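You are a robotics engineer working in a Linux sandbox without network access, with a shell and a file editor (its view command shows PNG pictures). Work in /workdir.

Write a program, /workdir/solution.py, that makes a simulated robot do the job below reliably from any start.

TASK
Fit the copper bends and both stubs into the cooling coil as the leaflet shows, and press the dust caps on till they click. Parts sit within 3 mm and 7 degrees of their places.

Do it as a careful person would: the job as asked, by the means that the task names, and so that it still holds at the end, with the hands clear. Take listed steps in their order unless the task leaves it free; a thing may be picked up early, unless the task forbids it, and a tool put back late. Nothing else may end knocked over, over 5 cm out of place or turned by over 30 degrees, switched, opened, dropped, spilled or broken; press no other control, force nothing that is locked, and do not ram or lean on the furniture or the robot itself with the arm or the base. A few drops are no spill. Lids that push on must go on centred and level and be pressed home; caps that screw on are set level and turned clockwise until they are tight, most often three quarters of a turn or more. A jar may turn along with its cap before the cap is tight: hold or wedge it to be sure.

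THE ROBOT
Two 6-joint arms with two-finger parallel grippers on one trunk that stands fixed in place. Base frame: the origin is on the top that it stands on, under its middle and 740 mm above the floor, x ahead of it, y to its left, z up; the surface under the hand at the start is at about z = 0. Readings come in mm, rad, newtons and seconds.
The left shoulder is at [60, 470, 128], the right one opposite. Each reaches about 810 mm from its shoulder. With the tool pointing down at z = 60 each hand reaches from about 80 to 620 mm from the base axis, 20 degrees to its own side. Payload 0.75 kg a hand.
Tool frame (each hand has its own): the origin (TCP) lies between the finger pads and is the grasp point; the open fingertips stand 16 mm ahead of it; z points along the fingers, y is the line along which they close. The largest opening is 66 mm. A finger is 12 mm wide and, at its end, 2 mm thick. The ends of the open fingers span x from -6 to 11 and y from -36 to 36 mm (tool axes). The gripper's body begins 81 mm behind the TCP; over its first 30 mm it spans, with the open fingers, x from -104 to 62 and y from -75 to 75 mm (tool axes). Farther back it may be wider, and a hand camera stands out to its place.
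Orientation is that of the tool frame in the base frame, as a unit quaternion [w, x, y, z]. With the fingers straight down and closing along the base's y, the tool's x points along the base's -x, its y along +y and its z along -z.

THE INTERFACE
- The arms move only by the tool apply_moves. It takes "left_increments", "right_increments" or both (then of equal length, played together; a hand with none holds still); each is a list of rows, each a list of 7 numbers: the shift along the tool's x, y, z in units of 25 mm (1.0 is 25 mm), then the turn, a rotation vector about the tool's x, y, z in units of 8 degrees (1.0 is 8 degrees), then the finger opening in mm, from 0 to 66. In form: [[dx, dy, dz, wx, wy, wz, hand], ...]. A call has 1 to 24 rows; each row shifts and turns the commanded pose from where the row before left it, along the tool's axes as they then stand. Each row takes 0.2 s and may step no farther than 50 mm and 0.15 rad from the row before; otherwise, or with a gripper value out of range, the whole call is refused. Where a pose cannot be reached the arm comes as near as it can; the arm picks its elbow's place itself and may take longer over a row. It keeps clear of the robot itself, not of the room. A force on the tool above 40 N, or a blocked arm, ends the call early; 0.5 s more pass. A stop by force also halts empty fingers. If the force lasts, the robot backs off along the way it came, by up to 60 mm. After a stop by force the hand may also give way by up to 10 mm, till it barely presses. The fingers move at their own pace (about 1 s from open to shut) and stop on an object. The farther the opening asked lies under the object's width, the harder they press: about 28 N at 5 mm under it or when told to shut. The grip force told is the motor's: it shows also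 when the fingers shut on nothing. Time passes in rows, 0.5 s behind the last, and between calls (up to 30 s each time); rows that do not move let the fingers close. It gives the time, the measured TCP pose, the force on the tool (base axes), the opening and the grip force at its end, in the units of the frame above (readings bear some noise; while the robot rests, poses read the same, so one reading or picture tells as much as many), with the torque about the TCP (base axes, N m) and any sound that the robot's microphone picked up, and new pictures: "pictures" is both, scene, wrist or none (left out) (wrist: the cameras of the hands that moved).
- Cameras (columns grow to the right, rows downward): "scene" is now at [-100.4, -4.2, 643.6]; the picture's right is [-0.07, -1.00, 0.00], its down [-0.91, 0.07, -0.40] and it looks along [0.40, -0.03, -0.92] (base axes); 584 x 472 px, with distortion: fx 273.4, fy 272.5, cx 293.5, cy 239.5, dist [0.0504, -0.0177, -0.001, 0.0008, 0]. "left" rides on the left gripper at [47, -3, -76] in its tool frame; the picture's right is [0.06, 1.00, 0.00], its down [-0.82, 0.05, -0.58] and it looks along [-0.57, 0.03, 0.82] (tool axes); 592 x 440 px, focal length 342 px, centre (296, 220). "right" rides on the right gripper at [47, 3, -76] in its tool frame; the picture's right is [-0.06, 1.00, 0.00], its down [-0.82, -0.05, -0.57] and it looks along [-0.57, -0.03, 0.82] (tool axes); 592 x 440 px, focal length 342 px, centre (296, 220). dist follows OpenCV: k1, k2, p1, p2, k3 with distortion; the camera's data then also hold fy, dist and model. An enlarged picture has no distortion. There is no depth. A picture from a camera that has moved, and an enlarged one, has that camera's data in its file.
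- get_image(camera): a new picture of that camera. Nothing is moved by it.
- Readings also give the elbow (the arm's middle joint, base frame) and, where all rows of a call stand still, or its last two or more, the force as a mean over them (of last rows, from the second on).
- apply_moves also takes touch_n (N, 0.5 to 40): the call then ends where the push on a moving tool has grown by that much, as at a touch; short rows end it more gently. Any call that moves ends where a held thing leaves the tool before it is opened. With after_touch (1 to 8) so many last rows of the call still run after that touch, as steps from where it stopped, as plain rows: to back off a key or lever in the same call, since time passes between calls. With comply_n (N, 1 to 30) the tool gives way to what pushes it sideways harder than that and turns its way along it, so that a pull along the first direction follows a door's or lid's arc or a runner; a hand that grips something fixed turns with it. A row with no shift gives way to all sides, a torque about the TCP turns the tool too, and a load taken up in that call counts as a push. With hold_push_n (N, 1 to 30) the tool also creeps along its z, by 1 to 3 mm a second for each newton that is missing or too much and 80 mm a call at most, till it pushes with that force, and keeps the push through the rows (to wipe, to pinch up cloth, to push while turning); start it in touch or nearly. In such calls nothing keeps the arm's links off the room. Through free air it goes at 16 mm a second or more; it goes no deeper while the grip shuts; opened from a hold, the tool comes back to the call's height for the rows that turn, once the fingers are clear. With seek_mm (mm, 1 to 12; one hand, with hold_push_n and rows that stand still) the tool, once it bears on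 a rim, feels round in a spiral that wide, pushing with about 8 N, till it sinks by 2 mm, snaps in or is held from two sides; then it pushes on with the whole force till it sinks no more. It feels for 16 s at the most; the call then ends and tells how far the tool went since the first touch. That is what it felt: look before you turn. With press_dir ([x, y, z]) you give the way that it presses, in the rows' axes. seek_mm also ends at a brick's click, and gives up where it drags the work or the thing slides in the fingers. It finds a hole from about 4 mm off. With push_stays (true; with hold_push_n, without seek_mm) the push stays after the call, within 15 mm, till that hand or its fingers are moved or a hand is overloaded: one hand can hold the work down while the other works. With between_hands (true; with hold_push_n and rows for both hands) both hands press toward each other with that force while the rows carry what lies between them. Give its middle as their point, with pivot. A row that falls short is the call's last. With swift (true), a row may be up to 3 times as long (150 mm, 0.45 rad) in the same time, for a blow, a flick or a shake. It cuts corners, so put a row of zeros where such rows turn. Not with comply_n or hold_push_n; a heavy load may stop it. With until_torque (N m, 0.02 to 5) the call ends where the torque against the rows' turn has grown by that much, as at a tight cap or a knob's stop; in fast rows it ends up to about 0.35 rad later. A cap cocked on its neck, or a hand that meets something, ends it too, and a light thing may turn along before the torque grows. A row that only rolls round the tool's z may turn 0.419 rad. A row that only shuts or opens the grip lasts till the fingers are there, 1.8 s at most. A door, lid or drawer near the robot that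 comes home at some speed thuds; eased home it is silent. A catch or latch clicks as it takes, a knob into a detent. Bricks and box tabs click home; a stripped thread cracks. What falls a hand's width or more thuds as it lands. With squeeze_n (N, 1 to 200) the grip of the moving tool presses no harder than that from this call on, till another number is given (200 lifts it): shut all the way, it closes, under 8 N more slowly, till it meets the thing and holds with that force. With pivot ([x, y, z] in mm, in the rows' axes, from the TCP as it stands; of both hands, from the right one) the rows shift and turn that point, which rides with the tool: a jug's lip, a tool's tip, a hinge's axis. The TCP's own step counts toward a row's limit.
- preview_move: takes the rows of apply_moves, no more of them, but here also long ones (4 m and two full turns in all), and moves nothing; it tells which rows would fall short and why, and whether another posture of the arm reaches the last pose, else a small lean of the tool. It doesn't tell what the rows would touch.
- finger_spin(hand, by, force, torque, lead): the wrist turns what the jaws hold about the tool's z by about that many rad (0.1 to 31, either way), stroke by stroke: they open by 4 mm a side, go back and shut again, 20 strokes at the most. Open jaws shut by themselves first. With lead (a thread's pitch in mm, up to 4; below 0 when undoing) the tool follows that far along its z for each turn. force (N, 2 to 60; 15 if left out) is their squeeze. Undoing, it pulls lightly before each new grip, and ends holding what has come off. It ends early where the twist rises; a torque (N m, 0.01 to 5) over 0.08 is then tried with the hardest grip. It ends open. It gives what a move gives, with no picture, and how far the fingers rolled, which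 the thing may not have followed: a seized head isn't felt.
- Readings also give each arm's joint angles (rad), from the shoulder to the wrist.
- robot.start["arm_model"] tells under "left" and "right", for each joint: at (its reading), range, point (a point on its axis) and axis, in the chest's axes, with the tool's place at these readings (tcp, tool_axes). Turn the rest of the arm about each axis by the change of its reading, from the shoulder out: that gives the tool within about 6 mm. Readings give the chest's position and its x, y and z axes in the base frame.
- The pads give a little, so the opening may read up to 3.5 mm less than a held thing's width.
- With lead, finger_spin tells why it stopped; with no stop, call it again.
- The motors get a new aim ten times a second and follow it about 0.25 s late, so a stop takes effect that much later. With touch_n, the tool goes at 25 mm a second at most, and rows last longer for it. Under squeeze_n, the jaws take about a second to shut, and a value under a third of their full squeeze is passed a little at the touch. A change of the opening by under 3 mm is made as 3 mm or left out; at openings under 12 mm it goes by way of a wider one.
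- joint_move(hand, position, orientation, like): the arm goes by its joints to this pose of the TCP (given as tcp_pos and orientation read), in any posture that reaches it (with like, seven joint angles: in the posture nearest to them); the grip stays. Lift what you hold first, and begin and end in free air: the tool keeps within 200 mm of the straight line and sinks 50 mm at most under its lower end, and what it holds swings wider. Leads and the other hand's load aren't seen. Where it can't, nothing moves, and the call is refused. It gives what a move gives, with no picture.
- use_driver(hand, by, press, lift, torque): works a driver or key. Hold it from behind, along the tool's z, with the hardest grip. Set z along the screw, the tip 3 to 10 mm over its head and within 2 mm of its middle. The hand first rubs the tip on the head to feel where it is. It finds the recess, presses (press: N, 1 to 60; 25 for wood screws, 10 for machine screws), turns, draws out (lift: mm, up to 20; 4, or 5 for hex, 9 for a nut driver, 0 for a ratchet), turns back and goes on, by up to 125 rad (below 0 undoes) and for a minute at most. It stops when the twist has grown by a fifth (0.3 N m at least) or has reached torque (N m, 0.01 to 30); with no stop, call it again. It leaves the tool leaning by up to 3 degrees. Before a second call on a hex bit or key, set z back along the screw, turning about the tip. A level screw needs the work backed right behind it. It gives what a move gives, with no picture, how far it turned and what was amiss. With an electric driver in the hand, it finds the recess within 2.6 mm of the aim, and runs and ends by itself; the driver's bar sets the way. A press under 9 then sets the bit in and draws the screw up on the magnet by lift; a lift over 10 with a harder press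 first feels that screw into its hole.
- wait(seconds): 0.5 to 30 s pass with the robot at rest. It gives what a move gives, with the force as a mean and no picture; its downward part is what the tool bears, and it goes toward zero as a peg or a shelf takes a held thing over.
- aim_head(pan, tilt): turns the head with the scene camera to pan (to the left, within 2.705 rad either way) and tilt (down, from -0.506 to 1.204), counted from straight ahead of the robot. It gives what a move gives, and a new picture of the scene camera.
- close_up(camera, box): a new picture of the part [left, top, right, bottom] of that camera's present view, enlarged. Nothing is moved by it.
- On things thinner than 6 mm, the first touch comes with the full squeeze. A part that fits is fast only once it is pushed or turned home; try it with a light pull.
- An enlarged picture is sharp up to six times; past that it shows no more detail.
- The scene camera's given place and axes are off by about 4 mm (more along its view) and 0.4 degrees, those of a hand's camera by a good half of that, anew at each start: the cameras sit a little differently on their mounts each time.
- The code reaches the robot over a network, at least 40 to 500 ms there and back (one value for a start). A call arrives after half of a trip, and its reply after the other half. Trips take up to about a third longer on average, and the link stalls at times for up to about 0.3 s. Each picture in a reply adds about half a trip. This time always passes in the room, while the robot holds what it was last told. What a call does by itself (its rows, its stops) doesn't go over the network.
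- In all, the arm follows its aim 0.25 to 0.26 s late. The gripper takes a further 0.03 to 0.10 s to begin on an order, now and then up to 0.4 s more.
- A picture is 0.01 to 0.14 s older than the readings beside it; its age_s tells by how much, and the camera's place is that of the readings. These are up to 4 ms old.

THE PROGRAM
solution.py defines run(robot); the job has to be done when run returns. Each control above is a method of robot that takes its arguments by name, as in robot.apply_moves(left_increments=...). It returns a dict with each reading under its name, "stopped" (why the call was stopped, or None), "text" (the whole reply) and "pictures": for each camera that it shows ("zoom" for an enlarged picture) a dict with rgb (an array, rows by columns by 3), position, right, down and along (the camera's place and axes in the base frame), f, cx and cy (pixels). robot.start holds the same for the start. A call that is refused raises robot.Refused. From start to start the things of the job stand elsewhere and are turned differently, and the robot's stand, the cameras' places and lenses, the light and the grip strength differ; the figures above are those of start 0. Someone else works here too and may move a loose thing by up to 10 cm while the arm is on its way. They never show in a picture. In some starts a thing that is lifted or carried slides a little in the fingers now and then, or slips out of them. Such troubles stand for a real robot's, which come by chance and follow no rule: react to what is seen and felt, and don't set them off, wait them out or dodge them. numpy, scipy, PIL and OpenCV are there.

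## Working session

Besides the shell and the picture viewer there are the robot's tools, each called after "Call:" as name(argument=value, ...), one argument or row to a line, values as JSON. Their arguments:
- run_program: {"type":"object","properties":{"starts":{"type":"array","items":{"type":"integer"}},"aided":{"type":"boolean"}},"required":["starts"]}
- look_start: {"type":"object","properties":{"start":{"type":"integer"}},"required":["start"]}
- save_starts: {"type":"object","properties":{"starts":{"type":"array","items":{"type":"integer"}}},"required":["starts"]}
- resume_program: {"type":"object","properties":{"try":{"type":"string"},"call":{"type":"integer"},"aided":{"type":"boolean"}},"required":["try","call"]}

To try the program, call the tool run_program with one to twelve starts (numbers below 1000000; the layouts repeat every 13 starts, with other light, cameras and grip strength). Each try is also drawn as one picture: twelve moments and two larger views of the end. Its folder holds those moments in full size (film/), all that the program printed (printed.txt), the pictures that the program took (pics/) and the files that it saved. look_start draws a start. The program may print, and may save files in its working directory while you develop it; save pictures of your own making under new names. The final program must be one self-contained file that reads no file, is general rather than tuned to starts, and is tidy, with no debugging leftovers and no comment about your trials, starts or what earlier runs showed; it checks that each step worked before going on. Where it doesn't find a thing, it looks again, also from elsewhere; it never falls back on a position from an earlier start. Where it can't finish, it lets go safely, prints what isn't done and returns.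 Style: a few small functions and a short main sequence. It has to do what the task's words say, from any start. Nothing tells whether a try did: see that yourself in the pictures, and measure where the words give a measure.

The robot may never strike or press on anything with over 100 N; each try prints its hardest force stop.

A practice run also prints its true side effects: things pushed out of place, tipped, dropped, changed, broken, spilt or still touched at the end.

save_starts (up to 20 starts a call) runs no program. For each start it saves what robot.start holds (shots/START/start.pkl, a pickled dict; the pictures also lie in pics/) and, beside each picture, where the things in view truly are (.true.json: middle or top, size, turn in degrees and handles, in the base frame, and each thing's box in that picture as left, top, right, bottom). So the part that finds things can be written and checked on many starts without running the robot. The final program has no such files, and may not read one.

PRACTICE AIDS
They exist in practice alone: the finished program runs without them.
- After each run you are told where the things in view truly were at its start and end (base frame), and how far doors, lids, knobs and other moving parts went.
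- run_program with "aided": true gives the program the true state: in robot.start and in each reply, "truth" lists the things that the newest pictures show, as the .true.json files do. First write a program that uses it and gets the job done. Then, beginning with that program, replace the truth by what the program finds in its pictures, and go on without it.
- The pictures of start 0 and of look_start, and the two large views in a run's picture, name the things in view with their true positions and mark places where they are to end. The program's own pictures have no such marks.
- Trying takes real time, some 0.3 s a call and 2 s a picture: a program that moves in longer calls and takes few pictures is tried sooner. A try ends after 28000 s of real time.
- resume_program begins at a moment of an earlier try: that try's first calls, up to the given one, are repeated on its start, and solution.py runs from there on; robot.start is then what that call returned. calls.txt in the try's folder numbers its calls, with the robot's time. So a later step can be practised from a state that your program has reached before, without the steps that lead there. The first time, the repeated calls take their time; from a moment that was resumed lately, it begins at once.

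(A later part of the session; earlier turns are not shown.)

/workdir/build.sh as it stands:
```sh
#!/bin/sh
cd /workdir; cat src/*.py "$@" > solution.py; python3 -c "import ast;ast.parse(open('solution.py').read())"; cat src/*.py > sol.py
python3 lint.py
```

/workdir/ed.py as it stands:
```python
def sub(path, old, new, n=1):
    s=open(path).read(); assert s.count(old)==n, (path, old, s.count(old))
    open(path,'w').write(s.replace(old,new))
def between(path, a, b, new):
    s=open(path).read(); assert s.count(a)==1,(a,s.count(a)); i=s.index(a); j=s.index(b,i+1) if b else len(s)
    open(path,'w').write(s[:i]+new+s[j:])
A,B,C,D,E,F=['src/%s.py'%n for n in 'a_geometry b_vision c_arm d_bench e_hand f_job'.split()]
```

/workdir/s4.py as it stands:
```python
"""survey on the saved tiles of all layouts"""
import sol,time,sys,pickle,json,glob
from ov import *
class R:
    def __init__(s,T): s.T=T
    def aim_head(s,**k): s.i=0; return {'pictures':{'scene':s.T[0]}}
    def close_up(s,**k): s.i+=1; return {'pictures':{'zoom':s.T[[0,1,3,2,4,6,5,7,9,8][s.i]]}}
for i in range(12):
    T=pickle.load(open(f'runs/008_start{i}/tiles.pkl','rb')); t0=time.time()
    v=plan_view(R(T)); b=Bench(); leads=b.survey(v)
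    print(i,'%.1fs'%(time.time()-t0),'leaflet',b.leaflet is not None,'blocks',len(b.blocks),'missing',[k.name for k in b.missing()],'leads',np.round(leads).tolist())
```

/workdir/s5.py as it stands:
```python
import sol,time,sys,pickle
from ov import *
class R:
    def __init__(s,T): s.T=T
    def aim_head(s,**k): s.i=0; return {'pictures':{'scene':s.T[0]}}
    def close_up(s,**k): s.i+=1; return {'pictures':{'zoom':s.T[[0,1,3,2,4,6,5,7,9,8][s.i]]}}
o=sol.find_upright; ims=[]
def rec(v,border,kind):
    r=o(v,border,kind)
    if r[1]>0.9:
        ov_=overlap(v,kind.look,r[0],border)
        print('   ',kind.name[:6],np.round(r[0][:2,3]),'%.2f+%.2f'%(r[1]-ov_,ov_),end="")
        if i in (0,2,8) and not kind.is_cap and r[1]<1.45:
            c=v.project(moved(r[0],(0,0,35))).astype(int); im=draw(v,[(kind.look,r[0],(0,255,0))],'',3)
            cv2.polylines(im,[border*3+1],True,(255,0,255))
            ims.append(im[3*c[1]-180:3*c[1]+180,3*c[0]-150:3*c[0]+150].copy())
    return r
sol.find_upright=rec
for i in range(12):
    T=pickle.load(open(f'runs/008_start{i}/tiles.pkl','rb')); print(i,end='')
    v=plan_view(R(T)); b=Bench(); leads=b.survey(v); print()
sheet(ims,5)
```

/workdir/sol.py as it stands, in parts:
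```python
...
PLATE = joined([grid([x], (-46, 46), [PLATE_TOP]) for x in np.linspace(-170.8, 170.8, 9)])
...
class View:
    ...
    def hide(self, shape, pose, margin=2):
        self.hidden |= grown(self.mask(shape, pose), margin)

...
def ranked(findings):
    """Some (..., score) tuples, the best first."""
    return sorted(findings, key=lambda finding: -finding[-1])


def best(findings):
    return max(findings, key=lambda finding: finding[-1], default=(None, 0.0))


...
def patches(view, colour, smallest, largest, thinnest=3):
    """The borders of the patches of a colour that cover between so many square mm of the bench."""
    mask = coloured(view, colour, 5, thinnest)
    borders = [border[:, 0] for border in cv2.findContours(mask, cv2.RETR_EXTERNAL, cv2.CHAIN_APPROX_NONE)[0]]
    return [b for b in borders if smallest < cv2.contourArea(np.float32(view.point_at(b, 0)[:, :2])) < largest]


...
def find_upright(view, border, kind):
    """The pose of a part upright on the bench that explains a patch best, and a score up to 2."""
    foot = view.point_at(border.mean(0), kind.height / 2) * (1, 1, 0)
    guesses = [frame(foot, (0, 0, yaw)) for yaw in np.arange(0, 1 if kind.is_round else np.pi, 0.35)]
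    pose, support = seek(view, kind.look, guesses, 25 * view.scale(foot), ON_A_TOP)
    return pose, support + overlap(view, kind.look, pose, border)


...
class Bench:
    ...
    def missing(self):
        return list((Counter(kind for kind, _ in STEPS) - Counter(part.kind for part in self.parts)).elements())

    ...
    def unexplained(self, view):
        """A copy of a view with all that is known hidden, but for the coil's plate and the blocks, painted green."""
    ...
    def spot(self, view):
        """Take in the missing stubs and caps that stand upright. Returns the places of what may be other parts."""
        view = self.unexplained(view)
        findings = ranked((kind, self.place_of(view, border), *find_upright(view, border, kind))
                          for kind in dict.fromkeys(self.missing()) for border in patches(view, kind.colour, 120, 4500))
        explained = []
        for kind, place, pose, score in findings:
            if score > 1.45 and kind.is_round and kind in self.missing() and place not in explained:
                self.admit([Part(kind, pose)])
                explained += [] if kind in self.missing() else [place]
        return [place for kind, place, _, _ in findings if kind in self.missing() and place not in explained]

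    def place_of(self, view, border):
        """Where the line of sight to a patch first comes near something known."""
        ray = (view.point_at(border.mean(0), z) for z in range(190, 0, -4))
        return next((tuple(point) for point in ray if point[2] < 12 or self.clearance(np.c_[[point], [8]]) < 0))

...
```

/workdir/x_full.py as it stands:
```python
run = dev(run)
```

View /workdir/tmp/m.png

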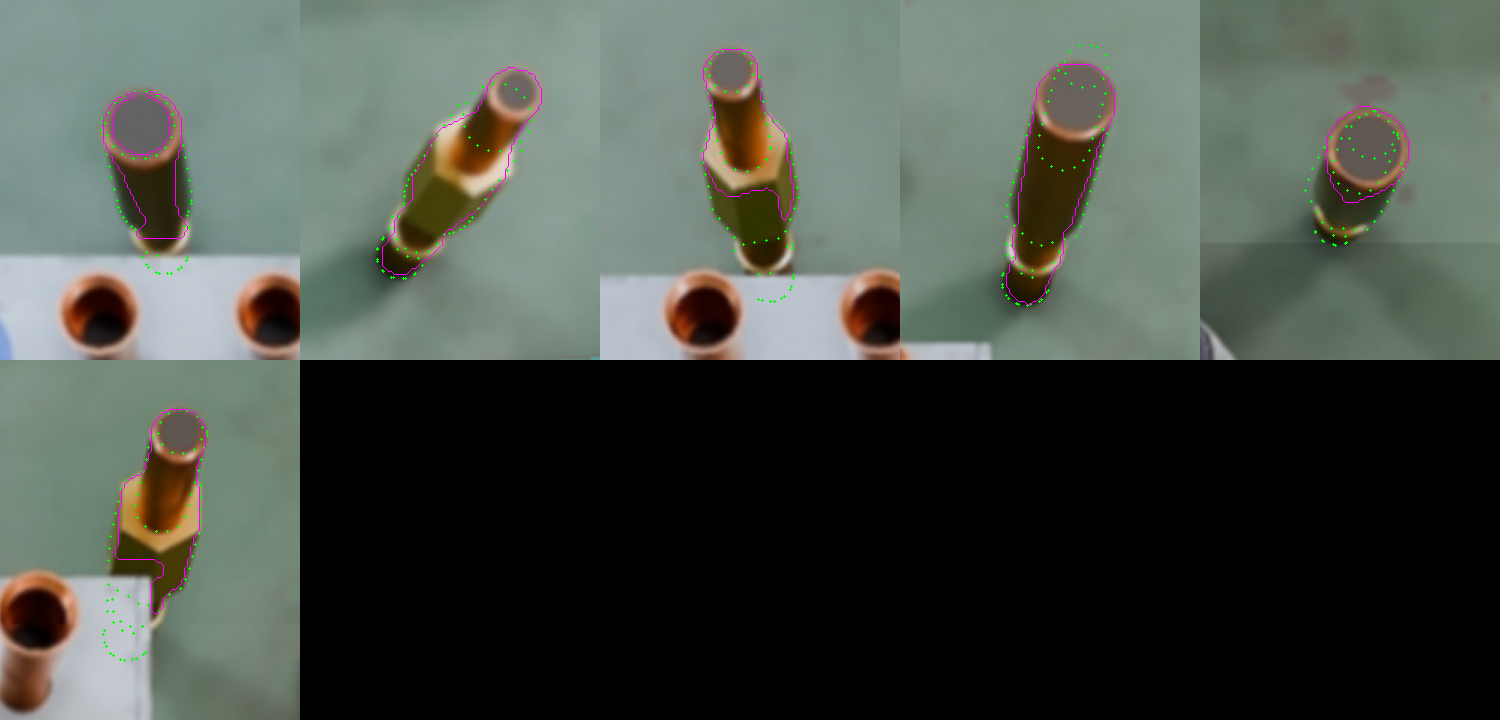

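```bash
cd /workdir && python3 - <<'EOF'
from ed import *
between(D,"""        view = self.unexplained(view)
        findings = ranked(""","""            if score > 1.45 and kind.is_round""",'''        def lead_over_rivals(finding):
            kind, place, _, score = finding
            return score - best(rival for rival in findings if rival[0] is not kind and rival[1] == place)[-1]

        view = self.unexplained(view)
        borders = {kind: patches(view, kind.colour, 120, 4500) for kind in self.missing()}
        view.hide(PLATE, self.coil)
        findings = ranked((kind, self.place_of(view, border), *find_upright(view, border, kind))
                          for kind in borders for border in borders[kind])
        explained = []
        for kind, place, pose, score in sorted(findings, key=lead_over_rivals, reverse=True):
''')
EOF
./build.sh; python3 s5.py; python3 s4.py
```

```text
0    inlet  [ 245. -246.] 0.92+0.87    outlet [214.  65.] 0.97+0.56    outlet [ 245. -246.] 0.54+0.80    red ca [ 205. -399.] 0.98+0.91    blue c [ 234. -129.] 0.92+0.94
1    inlet  [110. 154.] 0.55+0.78    inlet  [304. 305.] 0.92+0.92    outlet [110. 154.] 0.91+0.85    outlet [304. 305.] 0.71+0.83    red ca [337.  -9.] 0.94+0.88    blue c [220. 391.] 0.96+0.96
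2    inlet  [337.  82.] 0.85+0.67    inlet  [ 355. -128.] 0.50+0.77    outlet [ 355. -128.] 0.99+0.89    red ca [389. -78.] 1.00+0.95    blue c [ 157. -326.] 0.93+0.96
3    inlet  [331. -92.] 0.80+0.90    inlet  [390.  66.] 0.53+0.75    outlet [390.  66.] 0.97+0.87    red ca [ 118. -208.] 0.93+0.95    blue c [ 403. -121.] 0.92+0.96
4    inlet  [386. -55.] 0.80+0.77    inlet  [ 367. -234.] 0.80+0.85    outlet [386. -55.] 1.00+0.81    outlet [ 375. -240.] 0.38+0.66    red ca [ 489. -188.] 0.99+0.95
5    inlet  [ 176. -174.] 0.89+0.87    inlet  [397. 122.] 0.38+0.60    outlet [ 177. -174.] 0.53+0.84    outlet [389. 120.] 0.94+0.71    red ca [150.  -5.] 0.89+0.98    blue c [ 265. -219.] 0.95+0.97
6    inlet  [ 371. -241.] 0.91+0.89    inlet  [425. -48.] 0.52+0.76    outlet [ 371. -242.] 0.51+0.80    outlet [426. -48.] 0.96+0.88    red ca [ 511. -138.] 0.98+0.95    blue c [ 547. -229.] 0.99+0.97
7    inlet  [ 343. -107.] 0.48+0.75    inlet  [396. 125.] 0.90+0.69    outlet [ 343. -107.] 0.96+0.86    outlet [396. 125.] 0.96+0.72    red ca [  66. -288.] 0.97+0.95    blue c [ 141. -231.] 0.92+0.95
8    inlet  [ 71. -72.] 0.54+0.55    inlet  [ 319. -109.] 0.90+0.89    outlet [ 71. -73.] 0.97+0.62    outlet [ 327. -114.] 0.31+0.65    red ca [356. -41.] 1.00+0.96    blue c [ 226. -302.] 0.95+0.97
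9    inlet  [ 103. -155.] 0.83+0.80    inlet  [ 177. -224.] 0.55+0.77    outlet [ 103. -155.] 0.53+0.80    outlet [ 177. -224.] 0.92+0.85    red ca [ 560. -125.] 0.97+0.94    blue c [ 238. -303.] 0.97+0.96
10    inlet  [   1. -129.] 0.84+0.83    inlet  [ 392. -133.] 0.52+0.75    outlet [ 392. -134.] 0.97+0.87    red ca [ 519. -134.] 0.98+0.97    blue c [ 448. -278.] 0.97+0.97
11    inlet  [325.  19.] 0.93+0.65    inlet  [388.  -5.] 0.51+0.57    outlet [333.  16.] 0.40+0.52    outlet [388.  -5.] 0.94+0.68    red ca [ 327. -106.] 0.97+0.67    blue c [403. -80.] 0.96+0.97
0 3.0s leaflet True blocks 2 missing [] leads []
1 3.4s leaflet True blocks 2 missing [] leads []
2 3.9s leaflet True blocks 2 missing [] leads []
3 3.7s leaflet True blocks 2 missing [] leads []
4 2.8s leaflet True blocks 2 missing ['blue cap'] leads []
5 3.8s leaflet True blocks 2 missing [] leads []
6 4.2s leaflet True blocks 2 missing [] leads []
7 3.8s leaflet True blocks 2 missing [] leads []
8 3.6s leaflet True blocks 2 missing [] leads []
9 3.2s leaflet True blocks 2 missing [] leads []
10 3.4s leaflet True blocks 2 missing [] leads []
11 2.8s leaflet True blocks 2 missing [] leads []
```

```bash
cd /workdir
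./build.sh dev.py x_full.py; rm -rf tmp/src_021; cp -r src tmp/src_021; ls runs | tail -3
```

```text
020_start42
020_start45
020_start48
```

Call:
run_program(
  starts=[52,53,54,55,56,57,58,59,60,61,62,63],
)

```text
start 52: the program ran to its end; ended at 1058 s after 540 calls; force stops 0; side effects: none; picture: runs/021_start52/film.png
truly, at the start (base frame, mm): narrow coil bend middle [80.0, 271.0, 35.0], turned -97.0 degrees; narrow coil bend middle [126.0, 265.0, 35.0], turned -97.0 degrees; narrow coil bend middle [172.0, 259.0, 35.0], turned -97.0 degrees; narrow coil bend middle [217.0, 253.0, 35.0], turned -97.0 degrees; narrow coil bend middle [54.0, -310.0, 35.0], turned -84.0 degrees; narrow coil bend middle [99.0, -305.0, 35.0], turned -84.0 degrees; wide coil bend middle [145.0, -301.0, 37.0], turned -84.0 degrees; inlet stub middle [252.0, -256.0, 36.0], turned 29.0 degrees; wide outlet stub middle [219.0, 56.0, 31.0], turned -86.0 degrees; red dust cap middle [211.0, -410.0, 9.0], turned 41.0 degrees; blue dust cap middle [240.0, -138.0, 9.0], turned 88.0 degrees; leaflet middle [440.0, 0.0, 133.0], turned -98.0 degrees; finned cooling coil middle [123.0, -26.0, 62.0], turned -90.0 degrees; drilled kitting block middle [122.0, -303.0, 10.0], turned 6.0 degrees; drilled kitting block middle [149.0, 262.0, 10.0], turned -7.0 degrees
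truly, at the end (base frame, mm): narrow coil bend middle [101.0, 59.0, 139.0], turned -90.0 degrees; narrow coil bend middle [145.0, 40.0, 139.0], turned -90.0 degrees; narrow coil bend middle [101.0, -16.0, 139.0], turned -90.0 degrees; narrow coil bend middle [145.0, -36.0, 139.0], turned -90.0 degrees; narrow coil bend middle [145.0, -111.0, 139.0], turned -90.0 degrees; narrow coil bend middle [101.0, -92.0, 139.0], turned -90.0 degrees; wide coil bend middle [123.0, -159.0, 141.0], turned 157.0 degrees; inlet stub middle [101.0, 116.0, 148.0], turned 76.0 degrees; wide outlet stub middle [145.0, 98.0, 143.0], turned -121.0 degrees; red dust cap middle [101.0, 116.0, 181.0], turned 106.0 degrees; blue dust cap middle [145.0, 98.0, 171.0], turned 26.0 degrees; drilled kitting block middle [122.0, -303.0, 10.0], turned 6.0 degrees; drilled kitting block middle [149.0, 265.0, 10.0], turned -8.0 degrees
All parts are fitted.

start 53: the program ran to its end; ended at 1174 s after 629 calls; force stops 0; side effects: none; picture: runs/021_start53/film.png
truly, at the start (base frame, mm): narrow coil bend middle [118.0, -246.0, 35.0], turned 114.0 degrees; narrow coil bend middle [76.0, -265.0, 35.0], turned 114.0 degrees; narrow coil bend middle [34.0, -284.0, 35.0], turned 114.0 degrees; narrow coil bend middle [-8.0, -302.0, 35.0], turned 114.0 degrees; narrow coil bend middle [175.0, 257.0, 35.0], turned 86.0 degrees; narrow coil bend middle [129.0, 260.0, 35.0], turned 86.0 degrees; wide coil bend middle [83.0, 264.0, 37.0], turned 86.0 degrees; inlet stub middle [304.0, 310.0, 36.0], turned -166.0 degrees; wide outlet stub middle [110.0, 158.0, 31.0], turned 101.0 degrees; blue dust cap middle [220.0, 396.0, 9.0], turned -59.0 degrees; drilled kitting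 block middle [106.0, 262.0, 10.0], turned 176.0 degrees; drilled kitting block middle [55.0, -274.0, 10.0], turned -156.0 degrees
truly, at the end (base frame, mm): narrow coil bend middle [205.0, -14.0, 139.0], turned 90.0 degrees; narrow coil bend middle [249.0, -34.0, 139.0], turned 90.0 degrees; narrow coil bend middle [205.0, -90.0, 139.0], turned 89.0 degrees; narrow coil bend middle [249.0, -110.0, 139.0], turned 90.0 degrees; narrow coil bend middle [249.0, 43.0, 139.0], turned 90.0 degrees; narrow coil bend middle [205.0, 61.0, 139.0], turned 90.0 degrees; wide coil bend middle [227.0, 109.0, 141.0], turned 157.0 degrees; inlet stub middle [249.0, -167.0, 148.0], turned 121.0 degrees; wide outlet stub middle [205.0, -148.0, 143.0], turned 75.0 degrees; red dust cap middle [249.0, -167.0, 181.0], turned -149.0 degrees; blue dust cap middle [205.0, -148.0, 171.0], turned 45.0 degrees; drilled kitting block middle [106.0, 262.0, 10.0], turned 176.0 degrees; drilled kitting block middle [55.0, -273.0, 10.0], turned -156.0 degrees
Looking again, because the red cap is not as it was seen.
All parts are fitted.

start 54: the program ran to its end; ended at 1185 s after 625 calls; force stops 0; side effects: none; picture: runs/021_start54/film.png
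truly, at the start (base frame, mm): narrow coil bend middle [226.0, 371.0, 35.0], turned -92.0 degrees; narrow coil bend middle [272.0, 369.0, 35.0], turned -92.0 degrees; narrow coil bend middle [318.0, 367.0, 35.0], turned -92.0 degrees; narrow coil bend middle [364.0, 365.0, 35.0], turned -92.0 degrees; narrow coil bend middle [104.0, -197.0, 35.0], turned -98.0 degrees; narrow coil bend middle [149.0, -203.0, 35.0], turned -98.0 degrees; wide coil bend middle [195.0, -209.0, 37.0], turned -98.0 degrees; inlet stub middle [337.0, 85.0, 36.0], turned 13.0 degrees; wide outlet stub middle [354.0, -124.0, 31.0], turned -25.0 degrees; red dust cap middle [389.0, -74.0, 9.0], turned 125.0 degrees; blue dust cap middle [157.0, -321.0, 9.0], turned 35.0 degrees; finned cooling coil middle [223.0, 74.0, 62.0], turned -90.0 degrees; leaflet middle [550.0, 201.0, 133.0], turned -91.0 degrees; drilled kitting block middle [172.0, -206.0, 10.0], turned -8.0 degrees; drilled kitting block middle [295.0, 368.0, 10.0], turned -2.0 degrees
truly, at the end (base frame, mm): narrow coil bend middle [201.0, 159.0, 139.0], turned -90.0 degrees; narrow coil bend middle [245.0, 141.0, 139.0], turned -90.0 degrees; narrow coil bend middle [201.0, 83.0, 139.0], turned -90.0 degrees; narrow coil bend middle [245.0, 64.0, 139.0], turned -90.0 degrees; narrow coil bend middle [201.0, 8.0, 139.0], turned -90.0 degrees; narrow coil bend middle [245.0, -11.0, 139.0], turned -90.0 degrees; wide coil bend middle [223.0, -59.0, 141.0], turned 157.0 degrees; inlet stub middle [201.0, 217.0, 148.0], turned 45.0 degrees; wide outlet stub middle [245.0, 197.0, 143.0], turned 15.0 degrees; red dust cap middle [201.0, 217.0, 181.0], turned 120.0 degrees; blue dust cap middle [245.0, 197.0, 171.0], turned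 73.0 degrees; drilled kitting block middle [293.0, 368.0, 10.0], turned -3.0 degrees; drilled kitting block middle [171.0, -210.0, 10.0], turned -6.0 degrees; leaflet middle [550.0, 201.0, 133.0], turned -91.0 degrees
Looking again, because the red cap is not as it was seen.
All parts are fitted.

start 55: the program ran to its end; ended at 1190 s after 609 calls; force stops 0; side effects: none; picture: runs/021_start55/film.png
truly, at the start (base frame, mm): narrow coil bend middle [264.0, 353.0, 35.0], turned -79.0 degrees; narrow coil bend middle [309.0, 362.0, 35.0], turned -79.0 degrees; narrow coil bend middle [354.0, 371.0, 35.0], turned -79.0 degrees; narrow coil bend middle [399.0, 380.0, 35.0], turned -79.0 degrees; narrow coil bend middle [244.0, -199.0, 35.0], turned -99.0 degrees; narrow coil bend middle [290.0, -206.0, 35.0], turned -99.0 degrees; wide coil bend middle [335.0, -213.0, 37.0], turned -99.0 degrees; inlet stub middle [331.0, -90.0, 36.0], turned -4.0 degrees; wide outlet stub middle [390.0, 68.0, 31.0], turned -51.0 degrees; red dust cap middle [118.0, -207.0, 9.0], turned -42.0 degrees; blue dust cap middle [402.0, -120.0, 9.0], turned -145.0 degrees; finned cooling coil middle [223.0, 74.0, 62.0], turned -90.0 degrees; drilled kitting block middle [312.0, -210.0, 10.0], turned -9.0 degrees; leaflet middle [567.0, 26.0, 133.0], turned -89.0 degrees; drilled kitting block middle [331.0, 366.0, 10.0], turned 11.0 degrees
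truly, at the end (base frame, mm): narrow coil bend middle [245.0, 65.0, 139.0], turned -90.0 degrees; narrow coil bend middle [201.0, 83.0, 139.0], turned -90.0 degrees; narrow coil bend middle [245.0, 141.0, 139.0], turned -89.0 degrees; narrow coil bend middle [201.0, 159.0, 139.0], turned -90.0 degrees; narrow coil bend middle [201.0, 7.0, 139.0], turned -90.0 degrees; narrow coil bend middle [245.0, -11.0, 139.0], turned -91.0 degrees; wide coil bend middle [223.0, -59.0, 141.0], turned 156.0 degrees; inlet stub middle [201.0, 217.0, 148.0], turned 16.0 degrees; wide outlet stub middle [245.0, 197.0, 143.0], turned -45.0 degrees; red dust cap middle [201.0, 217.0, 181.0], turned 162.0 degrees; blue dust cap middle [245.0, 197.0, 171.0], turned -125.0 degrees; drilled kitting block middle [332.0, 367.0, 10.0], turned 11.0 degrees; drilled kitting block middle [311.0, -211.0, 10.0], turned -9.0 degrees
Looking again, because the red cap is not as it was seen.
All parts are fitted.

start 56: the program ran to its end; ended at 324 s after 182 calls; force stops 2, the hardest at 52 N; side effects: none; picture: runs/021_start56/film.png
truly, at the start (base frame, mm): narrow coil bend middle [224.0, 385.0, 35.0], turned -110.0 degrees; narrow coil bend middle [267.0, 370.0, 35.0], turned -110.0 degrees; narrow coil bend middle [310.0, 354.0, 35.0], turned -110.0 degrees; narrow coil bend middle [354.0, 339.0, 35.0], turned -110.0 degrees; narrow coil bend middle [192.0, -246.0, 35.0], turned -74.0 degrees; narrow coil bend middle [236.0, -234.0, 35.0], turned -74.0 degrees; wide coil bend middle [280.0, -221.0, 37.0], turned -74.0 degrees; inlet stub middle [366.0, -236.0, 36.0], turned -20.0 degrees; wide outlet stub middle [386.0, -57.0, 31.0], turned 71.0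 degrees; red dust cap middle [488.0, -190.0, 9.0], turned 129.0 degrees; blue dust cap middle [322.0, -42.0, 9.0], turned 168.0 degrees; finned cooling coil middle [223.0, 74.0, 62.0], turned -90.0 degrees; drilled kitting block middle [258.0, -228.0, 10.0], turned 16.0 degrees; leaflet middle [537.0, 101.0, 133.0], turned -97.0 degrees; drilled kitting block middle [289.0, 362.0, 10.0], turned -20.0 degrees
truly, at the end (base frame, mm): narrow coil bend middle [224.0, 385.0, 35.0], turned -110.0 degrees; narrow coil bend middle [267.0, 370.0, 35.0], turned -110.0 degrees; narrow coil bend middle [310.0, 354.0, 35.0], turned -110.0 degrees; narrow coil bend middle [354.0, 339.0, 35.0], turned -110.0 degrees; narrow coil bend middle [192.0, -246.0, 35.0], turned -74.0 degrees; narrow coil bend middle [236.0, -234.0, 35.0], turned -74.0 degrees; wide coil bend middle [280.0, -221.0, 37.0], turned -74.0 degrees; inlet stub middle [366.0, -236.0, 36.0], turned -20.0 degrees; wide outlet stub middle [386.0, -57.0, 31.0], turned 71.0 degrees; red dust cap middle [488.0, -190.0, 9.0], turned 129.0 degrees; drilled kitting block middle [258.0, -228.0, 10.0], turned 16.0 degrees
Looking again, because out of the left arm's reach.
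Looking again, because out of the left arm's reach.
Looking again, because the left arm was stopped: stopped in row 20 (left hand): the force on the tool passed its limit at 52 N (the readings are from after the stop); the commanded pose is now the measured one.
Looking again, because the left arm was stopped: stopped in row 4 (left hand): the force on the tool passed its limit at 40 N (the readings are from after the stop); the commanded pose is now the measured one.
Looking again, because out of the left arm's reach.
Looking again, because there is no clear way for the left arm.
Looking again, because there is no clear way for the left arm.
Looking again, because there is no clear way for the left arm.
Looking again, because there is no clear way for the left arm.
Not fitted: narrow bend, narrow bend, narrow bend, narrow bend, narrow bend, narrow bend, wide bend, inlet stub, outlet stub, red cap, blue cap

start 57: the program ran to its end; ended at 913 s after 547 calls; force stops 0; side effects: none; picture: runs/021_start57/film.png
truly, at the start (base frame, mm): narrow coil bend middle [233.0, 368.0, 35.0], turned -72.0 degrees; narrow coil bend middle [277.0, 382.0, 35.0], turned -72.0 degrees; narrow coil bend middle [321.0, 396.0, 35.0], turned -72.0 degrees; narrow coil bend middle [365.0, 410.0, 35.0], turned -72.0 degrees; narrow coil bend middle [329.0, -179.0, 35.0], turned -91.0 degrees; narrow coil bend middle [375.0, -180.0, 35.0], turned -91.0 degrees; wide coil bend middle [420.0, -181.0, 37.0], turned -91.0 degrees; inlet stub middle [183.0, -173.0, 36.0], turned 140.0 degrees; wide outlet stub middle [396.0, 121.0, 31.0], turned 173.0 degrees; red dust cap middle [157.0, -4.0, 9.0], turned -173.0 degrees; blue dust cap middle [272.0, -219.0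, 9.0], turned 119.0 degrees; finned cooling coil middle [273.0, 74.0, 62.0], turned -90.0 degrees; drilled kitting block middle [398.0, -181.0, 10.0], turned -1.0 degrees; drilled kitting block middle [299.0, 389.0, 10.0], turned 18.0 degrees; leaflet middle [641.0, 156.0, 133.0], turned -91.0 degrees
truly, at the end (base frame, mm): narrow coil bend middle [295.0, 64.0, 139.0], turned -90.0 degrees; narrow coil bend middle [251.0, 83.0, 139.0], turned -90.0 degrees; narrow coil bend middle [295.0, 140.0, 139.0], turned -90.0 degrees; narrow coil bend middle [251.0, 160.0, 139.0], turned -90.0 degrees; narrow coil bend middle [251.0, 8.0, 139.0], turned -90.0 degrees; narrow coil bend middle [295.0, -12.0, 139.0], turned -90.0 degrees; wide coil bend middle [273.0, -59.0, 141.0], turned 157.0 degrees; inlet stub middle [251.0, 216.0, 148.0], turned 120.0 degrees; wide outlet stub middle [295.0, 197.0, 143.0], turned -83.0 degrees; red dust cap middle [251.0, 216.0, 181.0], turned -178.0 degrees; blue dust cap middle [295.0, 197.0, 171.0], turned -155.0 degrees; drilled kitting block middle [298.0, 390.0, 10.0], turned 18.0 degrees; drilled kitting block middle [393.0, -184.0, 10.0], turned -1.0 degrees; seal carton middle [198.0, -820.0, 9.0], turned -98.0 degrees
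All parts are fitted.

start 58: the program ran to its end; ended at 1048 s after 673 calls; force stops 0; side effects: none; picture: runs/021_start58/film.png
truly, at the start (base frame, mm): narrow coil bend middle [192.0, 291.0, 35.0], turned -52.0 degrees; narrow coil bend middle [229.0, 319.0, 35.0], turned -52.0 degrees; narrow coil bend middle [265.0, 348.0, 35.0], turned -52.0 degrees; narrow coil bend middle [301.0, 376.0, 35.0], turned -52.0 degrees; narrow coil bend middle [129.0, -247.0, 35.0], turned -85.0 degrees; narrow coil bend middle [174.0, -243.0, 35.0], turned -85.0 degrees; wide coil bend middle [220.0, -239.0, 37.0], turned -85.0 degrees; inlet stub middle [370.0, -236.0, 36.0], turned 95.0 degrees; wide outlet stub middle [427.0, -43.0, 31.0], turned 93.0 degrees; red dust cap middle [512.0, -133.0, 9.0], turned 9.0 degrees; blue dust cap middle [548.0, -224.0, 9.0], turned -9.0 degrees; finned cooling coil middle [273.0, 24.0, 62.0], turned -90.0 degrees; drilled kitting block middle [197.0, -241.0, 10.0], turned 5.0 degrees; drilled kitting block middle [247.0, 334.0, 10.0], turned 38.0 degrees; leaflet middle [657.0, 135.0, 133.0], turned -88.0 degrees
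truly, at the end (base frame, mm): narrow coil bend middle [295.0, 14.0, 139.0], turned -90.0 degrees; narrow coil bend middle [251.0, 33.0, 139.0], turned -90.0 degrees; narrow coil bend middle [295.0, 90.0, 139.0], turned -90.0 degrees; narrow coil bend middle [251.0, 110.0, 139.0], turned -90.0 degrees; narrow coil bend middle [295.0, -61.0, 139.0], turned -90.0 degrees; narrow coil bend middle [251.0, -42.0, 139.0], turned -90.0 degrees; wide coil bend middle [273.0, -109.0, 141.0], turned 157.0 degrees; inlet stub middle [251.0, 167.0, 148.0], turned 105.0 degrees; wide outlet stub middle [295.0, 148.0, 143.0], turned 1.0 degrees; red dust cap middle [251.0, 167.0, 181.0], turned 100.0 degrees; blue dust cap middle [295.0, 148.0, 171.0], turned 89.0 degrees; drilled kitting block middle [246.0, 334.0, 10.0], turned 38.0 degrees; drilled kitting block middle [196.0, -243.0, 10.0], turned 6.0 degrees
All parts are fitted.

start 59: the program ran to its end; ended at 1003 s after 590 calls; force stops 0; side effects: none; picture: runs/021_start59/film.png
truly, at the start (base frame, mm): narrow coil bend middle [153.0, 348.0, 35.0], turned -91.0 degrees; narrow coil bend middle [199.0, 346.0, 35.0], turned -91.0 degrees; narrow coil bend middle [245.0, 345.0, 35.0], turned -91.0 degrees; narrow coil bend middle [291.0, 344.0, 35.0], turned -91.0 degrees; narrow coil bend middle [194.0, -191.0, 35.0], turned -90.0 degrees; narrow coil bend middle [240.0, -191.0, 35.0], turned -90.0 degrees; wide coil bend middle [286.0, -191.0, 37.0], turned -90.0 degrees; inlet stub middle [400.0, 127.0, 36.0], turned -66.0 degrees; wide outlet stub middle [346.0, -106.0, 31.0], turned 98.0 degrees; red dust cap middle [70.0, -286.0, 9.0], turned -69.0 degrees; blue dust cap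 middle [144.0, -229.0, 9.0], turned 167.0 degrees; finned cooling coil middle [223.0, 74.0, 62.0], turned -90.0 degrees; drilled kitting block middle [263.0, -191.0, 10.0], turned 0.0 degrees; drilled kitting block middle [222.0, 346.0, 10.0], turned -1.0 degrees; leaflet middle [559.0, 30.0, 133.0], turned -81.0 degrees
truly, at the end (base frame, mm): narrow coil bend middle [201.0, 159.0, 139.0], turned 90.0 degrees; narrow coil bend middle [245.0, 141.0, 139.0], turned -90.0 degrees; narrow coil bend middle [201.0, 84.0, 139.0], turned -89.0 degrees; narrow coil bend middle [245.0, 64.0, 139.0], turned -90.0 degrees; narrow coil bend middle [201.0, 8.0, 139.0], turned -91.0 degrees; narrow coil bend middle [245.0, -11.0, 139.0], turned -90.0 degrees; wide coil bend middle [223.0, -59.0, 141.0], turned 157.0 degrees; inlet stub middle [201.0, 217.0, 148.0], turned -120.0 degrees; wide outlet stub middle [245.0, 197.0, 143.0], turned 104.0 degrees; red dust cap middle [201.0, 217.0, 181.0], turned -47.0 degrees; blue dust cap middle [245.0, 197.0, 171.0], turned -17.0 degrees; drilled kitting block middle [222.0, 346.0, 10.0], turned -1.0 degrees; drilled kitting block middle [261.0, -193.0, 10.0], turned 1.0 degrees
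All parts are fitted.

start 60: the program ran to its end; ended at 1210 s after 653 calls; force stops 0; side effects: none; picture: runs/021_start60/film.png
truly, at the start (base frame, mm): narrow coil bend middle [271.0, 360.0, 35.0], turned -85.0 degrees; narrow coil bend middle [317.0, 364.0, 35.0], turned -85.0 degrees; narrow coil bend middle [363.0, 368.0, 35.0], turned -85.0 degrees; narrow coil bend middle [408.0, 373.0, 35.0], turned -85.0 degrees; narrow coil bend middle [165.0, -216.0, 35.0], turned -85.0 degrees; narrow coil bend middle [211.0, -212.0, 35.0], turned -85.0 degrees; wide coil bend middle [257.0, -208.0, 37.0], turned -85.0 degrees; inlet stub middle [322.0, -109.0, 36.0], turned -92.0 degrees; wide outlet stub middle [74.0, -72.0, 31.0], turned 37.0 degrees; red dust cap middle [359.0, -41.0, 9.0], turned 109.0 degrees; blue dust cap middle [228.0, -301.0, 9.0], turned 13.0 degrees; finned cooling coil middle [223.0, 74.0, 62.0], turned -90.0 degrees; drilled kitting block middle [234.0, -210.0, 10.0], turned 5.0 degrees; leaflet middle [563.0, 14.0, 133.0], turned -102.0 degrees; drilled kitting block middle [340.0, 366.0, 10.0], turned 5.0 degrees
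truly, at the end (base frame, mm): narrow coil bend middle [245.0, 64.0, 139.0], turned -90.0 degrees; narrow coil bend middle [201.0, 83.0, 139.0], turned -90.0 degrees; narrow coil bend middle [245.0, 141.0, 139.0], turned -90.0 degrees; narrow coil bend middle [201.0, 159.0, 139.0], turned -90.0 degrees; narrow coil bend middle [245.0, -11.0, 139.0], turned -90.0 degrees; narrow coil bend middle [201.0, 7.0, 139.0], turned -90.0 degrees; wide coil bend middle [223.0, -59.0, 141.0], turned 157.0 degrees; inlet stub middle [201.0, 216.0, 148.0], turned -165.0 degrees; wide outlet stub middle [245.0, 198.0, 143.0], turned 163.0 degrees; red dust cap middle [201.0, 216.0, 181.0], turned 109.0 degrees; blue dust cap middle [245.0, 198.0, 171.0], turned 85.0 degrees; drilled kitting block middle [339.0, 366.0, 10.0], turned 6.0 degrees; drilled kitting block middle [234.0, -211.0, 10.0], turned 5.0 degrees
Looking again, because the red cap is not as it was seen.
All parts are fitted.

start 61: the program ran to its end; ended at 1322 s after 768 calls; force stops 0; side effects: none; picture: runs/021_start61/film.png
truly, at the start (base frame, mm): narrow coil bend middle [251.0, 346.0, 35.0], turned -63.0 degrees; narrow coil bend middle [293.0, 366.0, 35.0], turned -63.0 degrees; narrow coil bend middle [334.0, 387.0, 35.0], turned -63.0 degrees; narrow coil bend middle [375.0, 408.0, 35.0], turned -63.0 degrees; narrow coil bend middle [280.0, -180.0, 35.0], turned -88.0 degrees; narrow coil bend middle [326.0, -178.0, 35.0], turned -88.0 degrees; wide coil bend middle [372.0, -177.0, 37.0], turned -88.0 degrees; inlet stub middle [100.0, -147.0, 36.0], turned 137.0 degrees; wide outlet stub middle [174.0, -216.0, 31.0], turned 62.0 degrees; red dust cap middle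 [556.0, -116.0, 9.0], turned 68.0 degrees; blue dust cap middle [235.0, -294.0, 9.0], turned -17.0 degrees; finned cooling coil middle [273.0, 74.0, 62.0], turned -90.0 degrees; drilled kitting block middle [349.0, -178.0, 10.0], turned 2.0 degrees; leaflet middle [599.0, 153.0, 133.0], turned -94.0 degrees; drilled kitting block middle [313.0, 377.0, 10.0], turned 27.0 degrees
truly, at the end (base frame, mm): narrow coil bend middle [295.0, 64.0, 139.0], turned -90.0 degrees; narrow coil bend middle [251.0, 84.0, 139.0], turned -90.0 degrees; narrow coil bend middle [295.0, 140.0, 139.0], turned -90.0 degrees; narrow coil bend middle [251.0, 159.0, 139.0], turned -89.0 degrees; narrow coil bend middle [295.0, -11.0, 139.0], turned -90.0 degrees; narrow coil bend middle [251.0, 7.0, 139.0], turned -90.0 degrees; wide coil bend middle [273.0, -59.0, 141.0], turned 157.0 degrees; inlet stub middle [251.0, 217.0, 148.0], turned 122.0 degrees; wide outlet stub middle [295.0, 197.0, 143.0], turned 93.0 degrees; red dust cap middle [251.0, 217.0, 181.0], turned 132.0 degrees; blue dust cap middle [295.0, 197.0, 171.0], turned 44.0 degrees; drilled kitting block middle [312.0, 377.0, 10.0], turned 27.0 degrees; drilled kitting block middle [348.0, -178.0, 10.0], turned 2.0 degrees
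Looking again, because the red cap can't be put there as it is held.
Looking again, because the red cap is not as it was seen.
All parts are fitted.

start 62: the program ran to its end; ended at 1125 s after 644 calls; force stops 0; side effects: none; picture: runs/021_start62/film.png
truly, at the start (base frame, mm): narrow coil bend middle [207.0, 412.0, 35.0], turned -115.0 degrees; narrow coil bend middle [249.0, 393.0, 35.0], turned -115.0 degrees; narrow coil bend middle [291.0, 374.0, 35.0], turned -115.0 degrees; narrow coil bend middle [333.0, 354.0, 35.0], turned -115.0 degrees; narrow coil bend middle [186.0, -185.0, 35.0], turned -111.0 degrees; narrow coil bend middle [229.0, -201.0, 35.0], turned -111.0 degrees; wide coil bend middle [272.0, -217.0, 37.0], turned -111.0 degrees; inlet stub middle [-5.0, -129.0, 36.0], turned -158.0 degrees; wide outlet stub middle [386.0, -134.0, 31.0], turned 100.0 degrees; red dust cap middle [512.0, -135.0, 9.0], turned 143.0 degrees; blue dust cap middle [441.0, -278.0, 9.0], turned 109.0 degrees; finned cooling coil middle [223.0, 74.0, 62.0], turned -90.0 degrees; drilled kitting block middle [250.0, -209.0, 10.0], turned -21.0 degrees; leaflet middle [576.0, 137.0, 133.0], turned -97.0 degrees; drilled kitting block middle [270.0, 383.0, 10.0], turned -25.0 degrees
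truly, at the end (base frame, mm): narrow coil bend middle [201.0, 160.0, 139.0], turned -90.0 degrees; narrow coil bend middle [245.0, 141.0, 139.0], turned 90.0 degrees; narrow coil bend middle [201.0, 83.0, 139.0], turned 90.0 degrees; narrow coil bend middle [245.0, 65.0, 139.0], turned 90.0 degrees; narrow coil bend middle [201.0, 8.0, 139.0], turned -90.0 degrees; narrow coil bend middle [245.0, -11.0, 139.0], turned -90.0 degrees; wide coil bend middle [223.0, -59.0, 141.0], turned -24.0 degrees; inlet stub middle [201.0, 216.0, 148.0], turned -150.0 degrees; wide outlet stub middle [245.0, 198.0, 143.0], turned 138.0 degrees; red dust cap middle [201.0, 216.0, 181.0], turned -122.0 degrees; blue dust cap middle [245.0, 198.0, 171.0], turned -155.0 degrees; drilled kitting block middle [269.0, 384.0, 10.0], turned -25.0 degrees; drilled kitting block middle [251.0, -209.0, 10.0], turned -21.0 degrees
The right camera's place on the hand is taken as given.
All parts are fitted.

start 63: the program ran to its end; ended at 1120 s after 601 calls; force stops 0; side effects: none; picture: runs/021_start63/film.png
truly, at the start (base frame, mm): narrow coil bend middle [340.0, 371.0, 35.0], turned -129.0 degrees; narrow coil bend middle [376.0, 342.0, 35.0], turned -129.0 degrees; narrow coil bend middle [412.0, 314.0, 35.0], turned -129.0 degrees; narrow coil bend middle [448.0, 285.0, 35.0], turned -129.0 degrees; narrow coil bend middle [207.0, -246.0, 35.0], turned -76.0 degrees; narrow coil bend middle [251.0, -234.0, 35.0], turned -76.0 degrees; wide coil bend middle [296.0, -223.0, 37.0], turned -76.0 degrees; inlet stub middle [328.0, 13.0, 36.0], turned -176.0 degrees; wide outlet stub middle [391.0, -10.0, 31.0], turned 104.0 degrees; red dust cap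 middle [331.0, -111.0, 9.0], turned 48.0 degrees; blue dust cap middle [407.0, -85.0, 9.0], turned -3.0 degrees; finned cooling coil middle [223.0, 74.0, 62.0], turned -90.0 degrees; drilled kitting block middle [274.0, -229.0, 10.0], turned 14.0 degrees; leaflet middle [610.0, 54.0, 133.0], turned -91.0 degrees; drilled kitting block middle [394.0, 328.0, 10.0], turned -39.0 degrees
truly, at the end (base frame, mm): narrow coil bend middle [201.0, 159.0, 139.0], turned 90.0 degrees; narrow coil bend middle [245.0, 140.0, 139.0], turned 90.0 degrees; narrow coil bend middle [201.0, 84.0, 139.0], turned 90.0 degrees; narrow coil bend middle [245.0, 64.0, 139.0], turned 90.0 degrees; narrow coil bend middle [245.0, -11.0, 139.0], turned -90.0 degrees; narrow coil bend middle [201.0, 7.0, 139.0], turned -90.0 degrees; wide coil bend middle [223.0, -59.0, 141.0], turned 157.0 degrees; inlet stub middle [201.0, 216.0, 148.0], turned -134.0 degrees; wide outlet stub middle [245.0, 197.0, 143.0], turned 133.0 degrees; red dust cap middle [201.0, 216.0, 181.0], turned 66.0 degrees; blue dust cap middle [245.0, 197.0, 171.0], turned 69.0 degrees; drilled kitting block middle [393.0, 328.0, 10.0], turned -38.0 degrees; drilled kitting block middle [274.0, -230.0, 10.0], turned 15.0 degrees
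All parts are fitted.
```

```bash
cd /workdir && python3 sm.py 021 | cut -c1-520
```

```text
021_start52 ight 0.85@375 pect 0.74@355 coil 0.82@328 tted 0.81@453 | 291 slid[0.0, 0.1, 4.7, 0.2, 0.3, -0.3]; 355 slid[2.1, -0.1, 4.3, -0.6, -0.5, -0.2]; 475 snap; 534 snap | All parts are fitted.
021_start53 ight 0.89@393 pect 0.81@420 coil 0.63@296 tted 0.80@607 | 441 the red cap is not as it was seen'); 535 snap; 599 stuck; 623 snap | All parts are fitted.
021_start54 ight 0.85@416 pect 0.82@97 coil 0.79@137 tted 0.86@538 | 100 slid[-1.1, -0.0, 0.5, -0.2, 2.8, -0.0]; 173 slid[-0.4, 0.0, -0.1, 0.7, 2.6, 0.2]; 455 the red cap is not as it was seen'); 544 snap; 620 snap | All parts are fitted.
021_start55 ight 0.89@144 pect 0.79@471 coil 0.82@123 tted 0.85@538 | 227 slid[-0.2, -0.0, -0.5, -0.0, 2.5, 0.1]; 340 slid[1.2, 0.0, 2.5, 0.3, 0.5, -0.3]; 353 stuck; 439 the red cap is not as it was seen'); 534 snap; 604 snap | All parts are fitted.
021_start56  | 80 left hand out of reach, approached as fa; 83 left hand out of reach, approached as fa; 86 left hand out of reach, approached as fa; 89 left hand out of reach, approached as fa; 93 left hand out of reach, approached as fa; 94 left hand out of reach, approached as fa; 107 left hand out of reach, approached as fa; 108 left hand out of reach, approached as fa; 109 left hand out of reach, approached as fa; 110 left hand out of reach, approached as fa; 116 left hand out of reach, approached as fa; 117 l
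021_start57 ight 0.88@343 pect 0.84@365 coil 0.78@122 tted 0.88@435 | 275 slid[-2.8, 0.1, -0.7, 2.3, 1.4, -0.3]; 356 slid[-1.4, 0.2, -2.1, -0.2, 0.5, 0.3]; 458 snap; 516 slid[1.9, 0.2, -0.8, -0.0, -0.2, -0.0]; 542 snap | All parts are fitted.
021_start58 ight 0.88@380 pect 0.82@494 coil 0.80@129 tted 0.90@572 | 144 stuck; 492 stuck; 512 moved[6.0, 0.0, 2.0]; 579 snap; 587 moved[7.0, -0.0, 3.0]; 642 stuck; 667 snap | All parts are fitted.
021_start59 ight 0.88@398 pect 0.82@447 coil 0.79@482 tted 0.89@483 | 207 slid[-0.0, -0.1, -2.3, 0.0, -0.0, 0.1]; 477 slid[1.0, 0.1, -0.4, 0.6, 2.3, -0.0]; 482 coil[-1.2, 0.9, 2.2]; 500 snap; 585 snap | All parts are fitted.
021_start60 ight 0.83@364 pect 0.81@478 coil 0.82@129 tted 0.88@180 | 418 slid[0.4, -0.1, 2.3, -0.3, 0.0, 0.0]; 447 the red cap is not as it was seen'); 523 stuck; 547 snap; 614 stuck; 648 snap | All parts are fitted.
021_start61 ight 0.86@434 pect 0.79@702 coil 0.82@142 tted 0.89@767 | 370 slid[1.2, 0.1, 1.5, 0.2, 0.2, -0.0]; 486 the red cap can't be put there as it is held"; 507 thud, thud; 538 the red cap is not as it was seen'); 538 the red cap can't be put there as it is held"; 620 slid[0.8, 0.3, -2.0, 0.4, -0.8, 0.3]; 679 snap; 763 snap | All parts are fitted.
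021_start62 ight 0.87@147 pect 0.63@471 coil 0.62@339 tted 0.90@179 | 332 slid[-1.5, -1.2, -0.8, -2.5, 1.8, -0.6]; 339 coil[-0.2, 2.1, 1.0]; 370 slid[1.8, 0.4, -1.1, 0.6, 0.4, 0.1]; 425 moved[2.0, -6.0, 0.0]; 466 stuck; 468 slid[1.6, -0.0, -3.5, -0.1, 2.4, -0.0]; 562 snap; 638 snap | All parts are fitted.
021_start63 ight 0.86@357 pect 0.83@373 coil 0.79@337 tted 0.88@497 | 131 slid[-0.5, 0.1, 0.6, -0.6, 2.3, 0.0]; 211 slid[-0.7, 0.4, -0.2, 2.6, 2.3, -0.3]; 256 coil[1.2, -1.2, 1.2]; 477 slid[-0.3, 0.2, -2.3, -0.0, -0.8, 0.0]; 503 snap; 596 snap | All parts are fitted.
```

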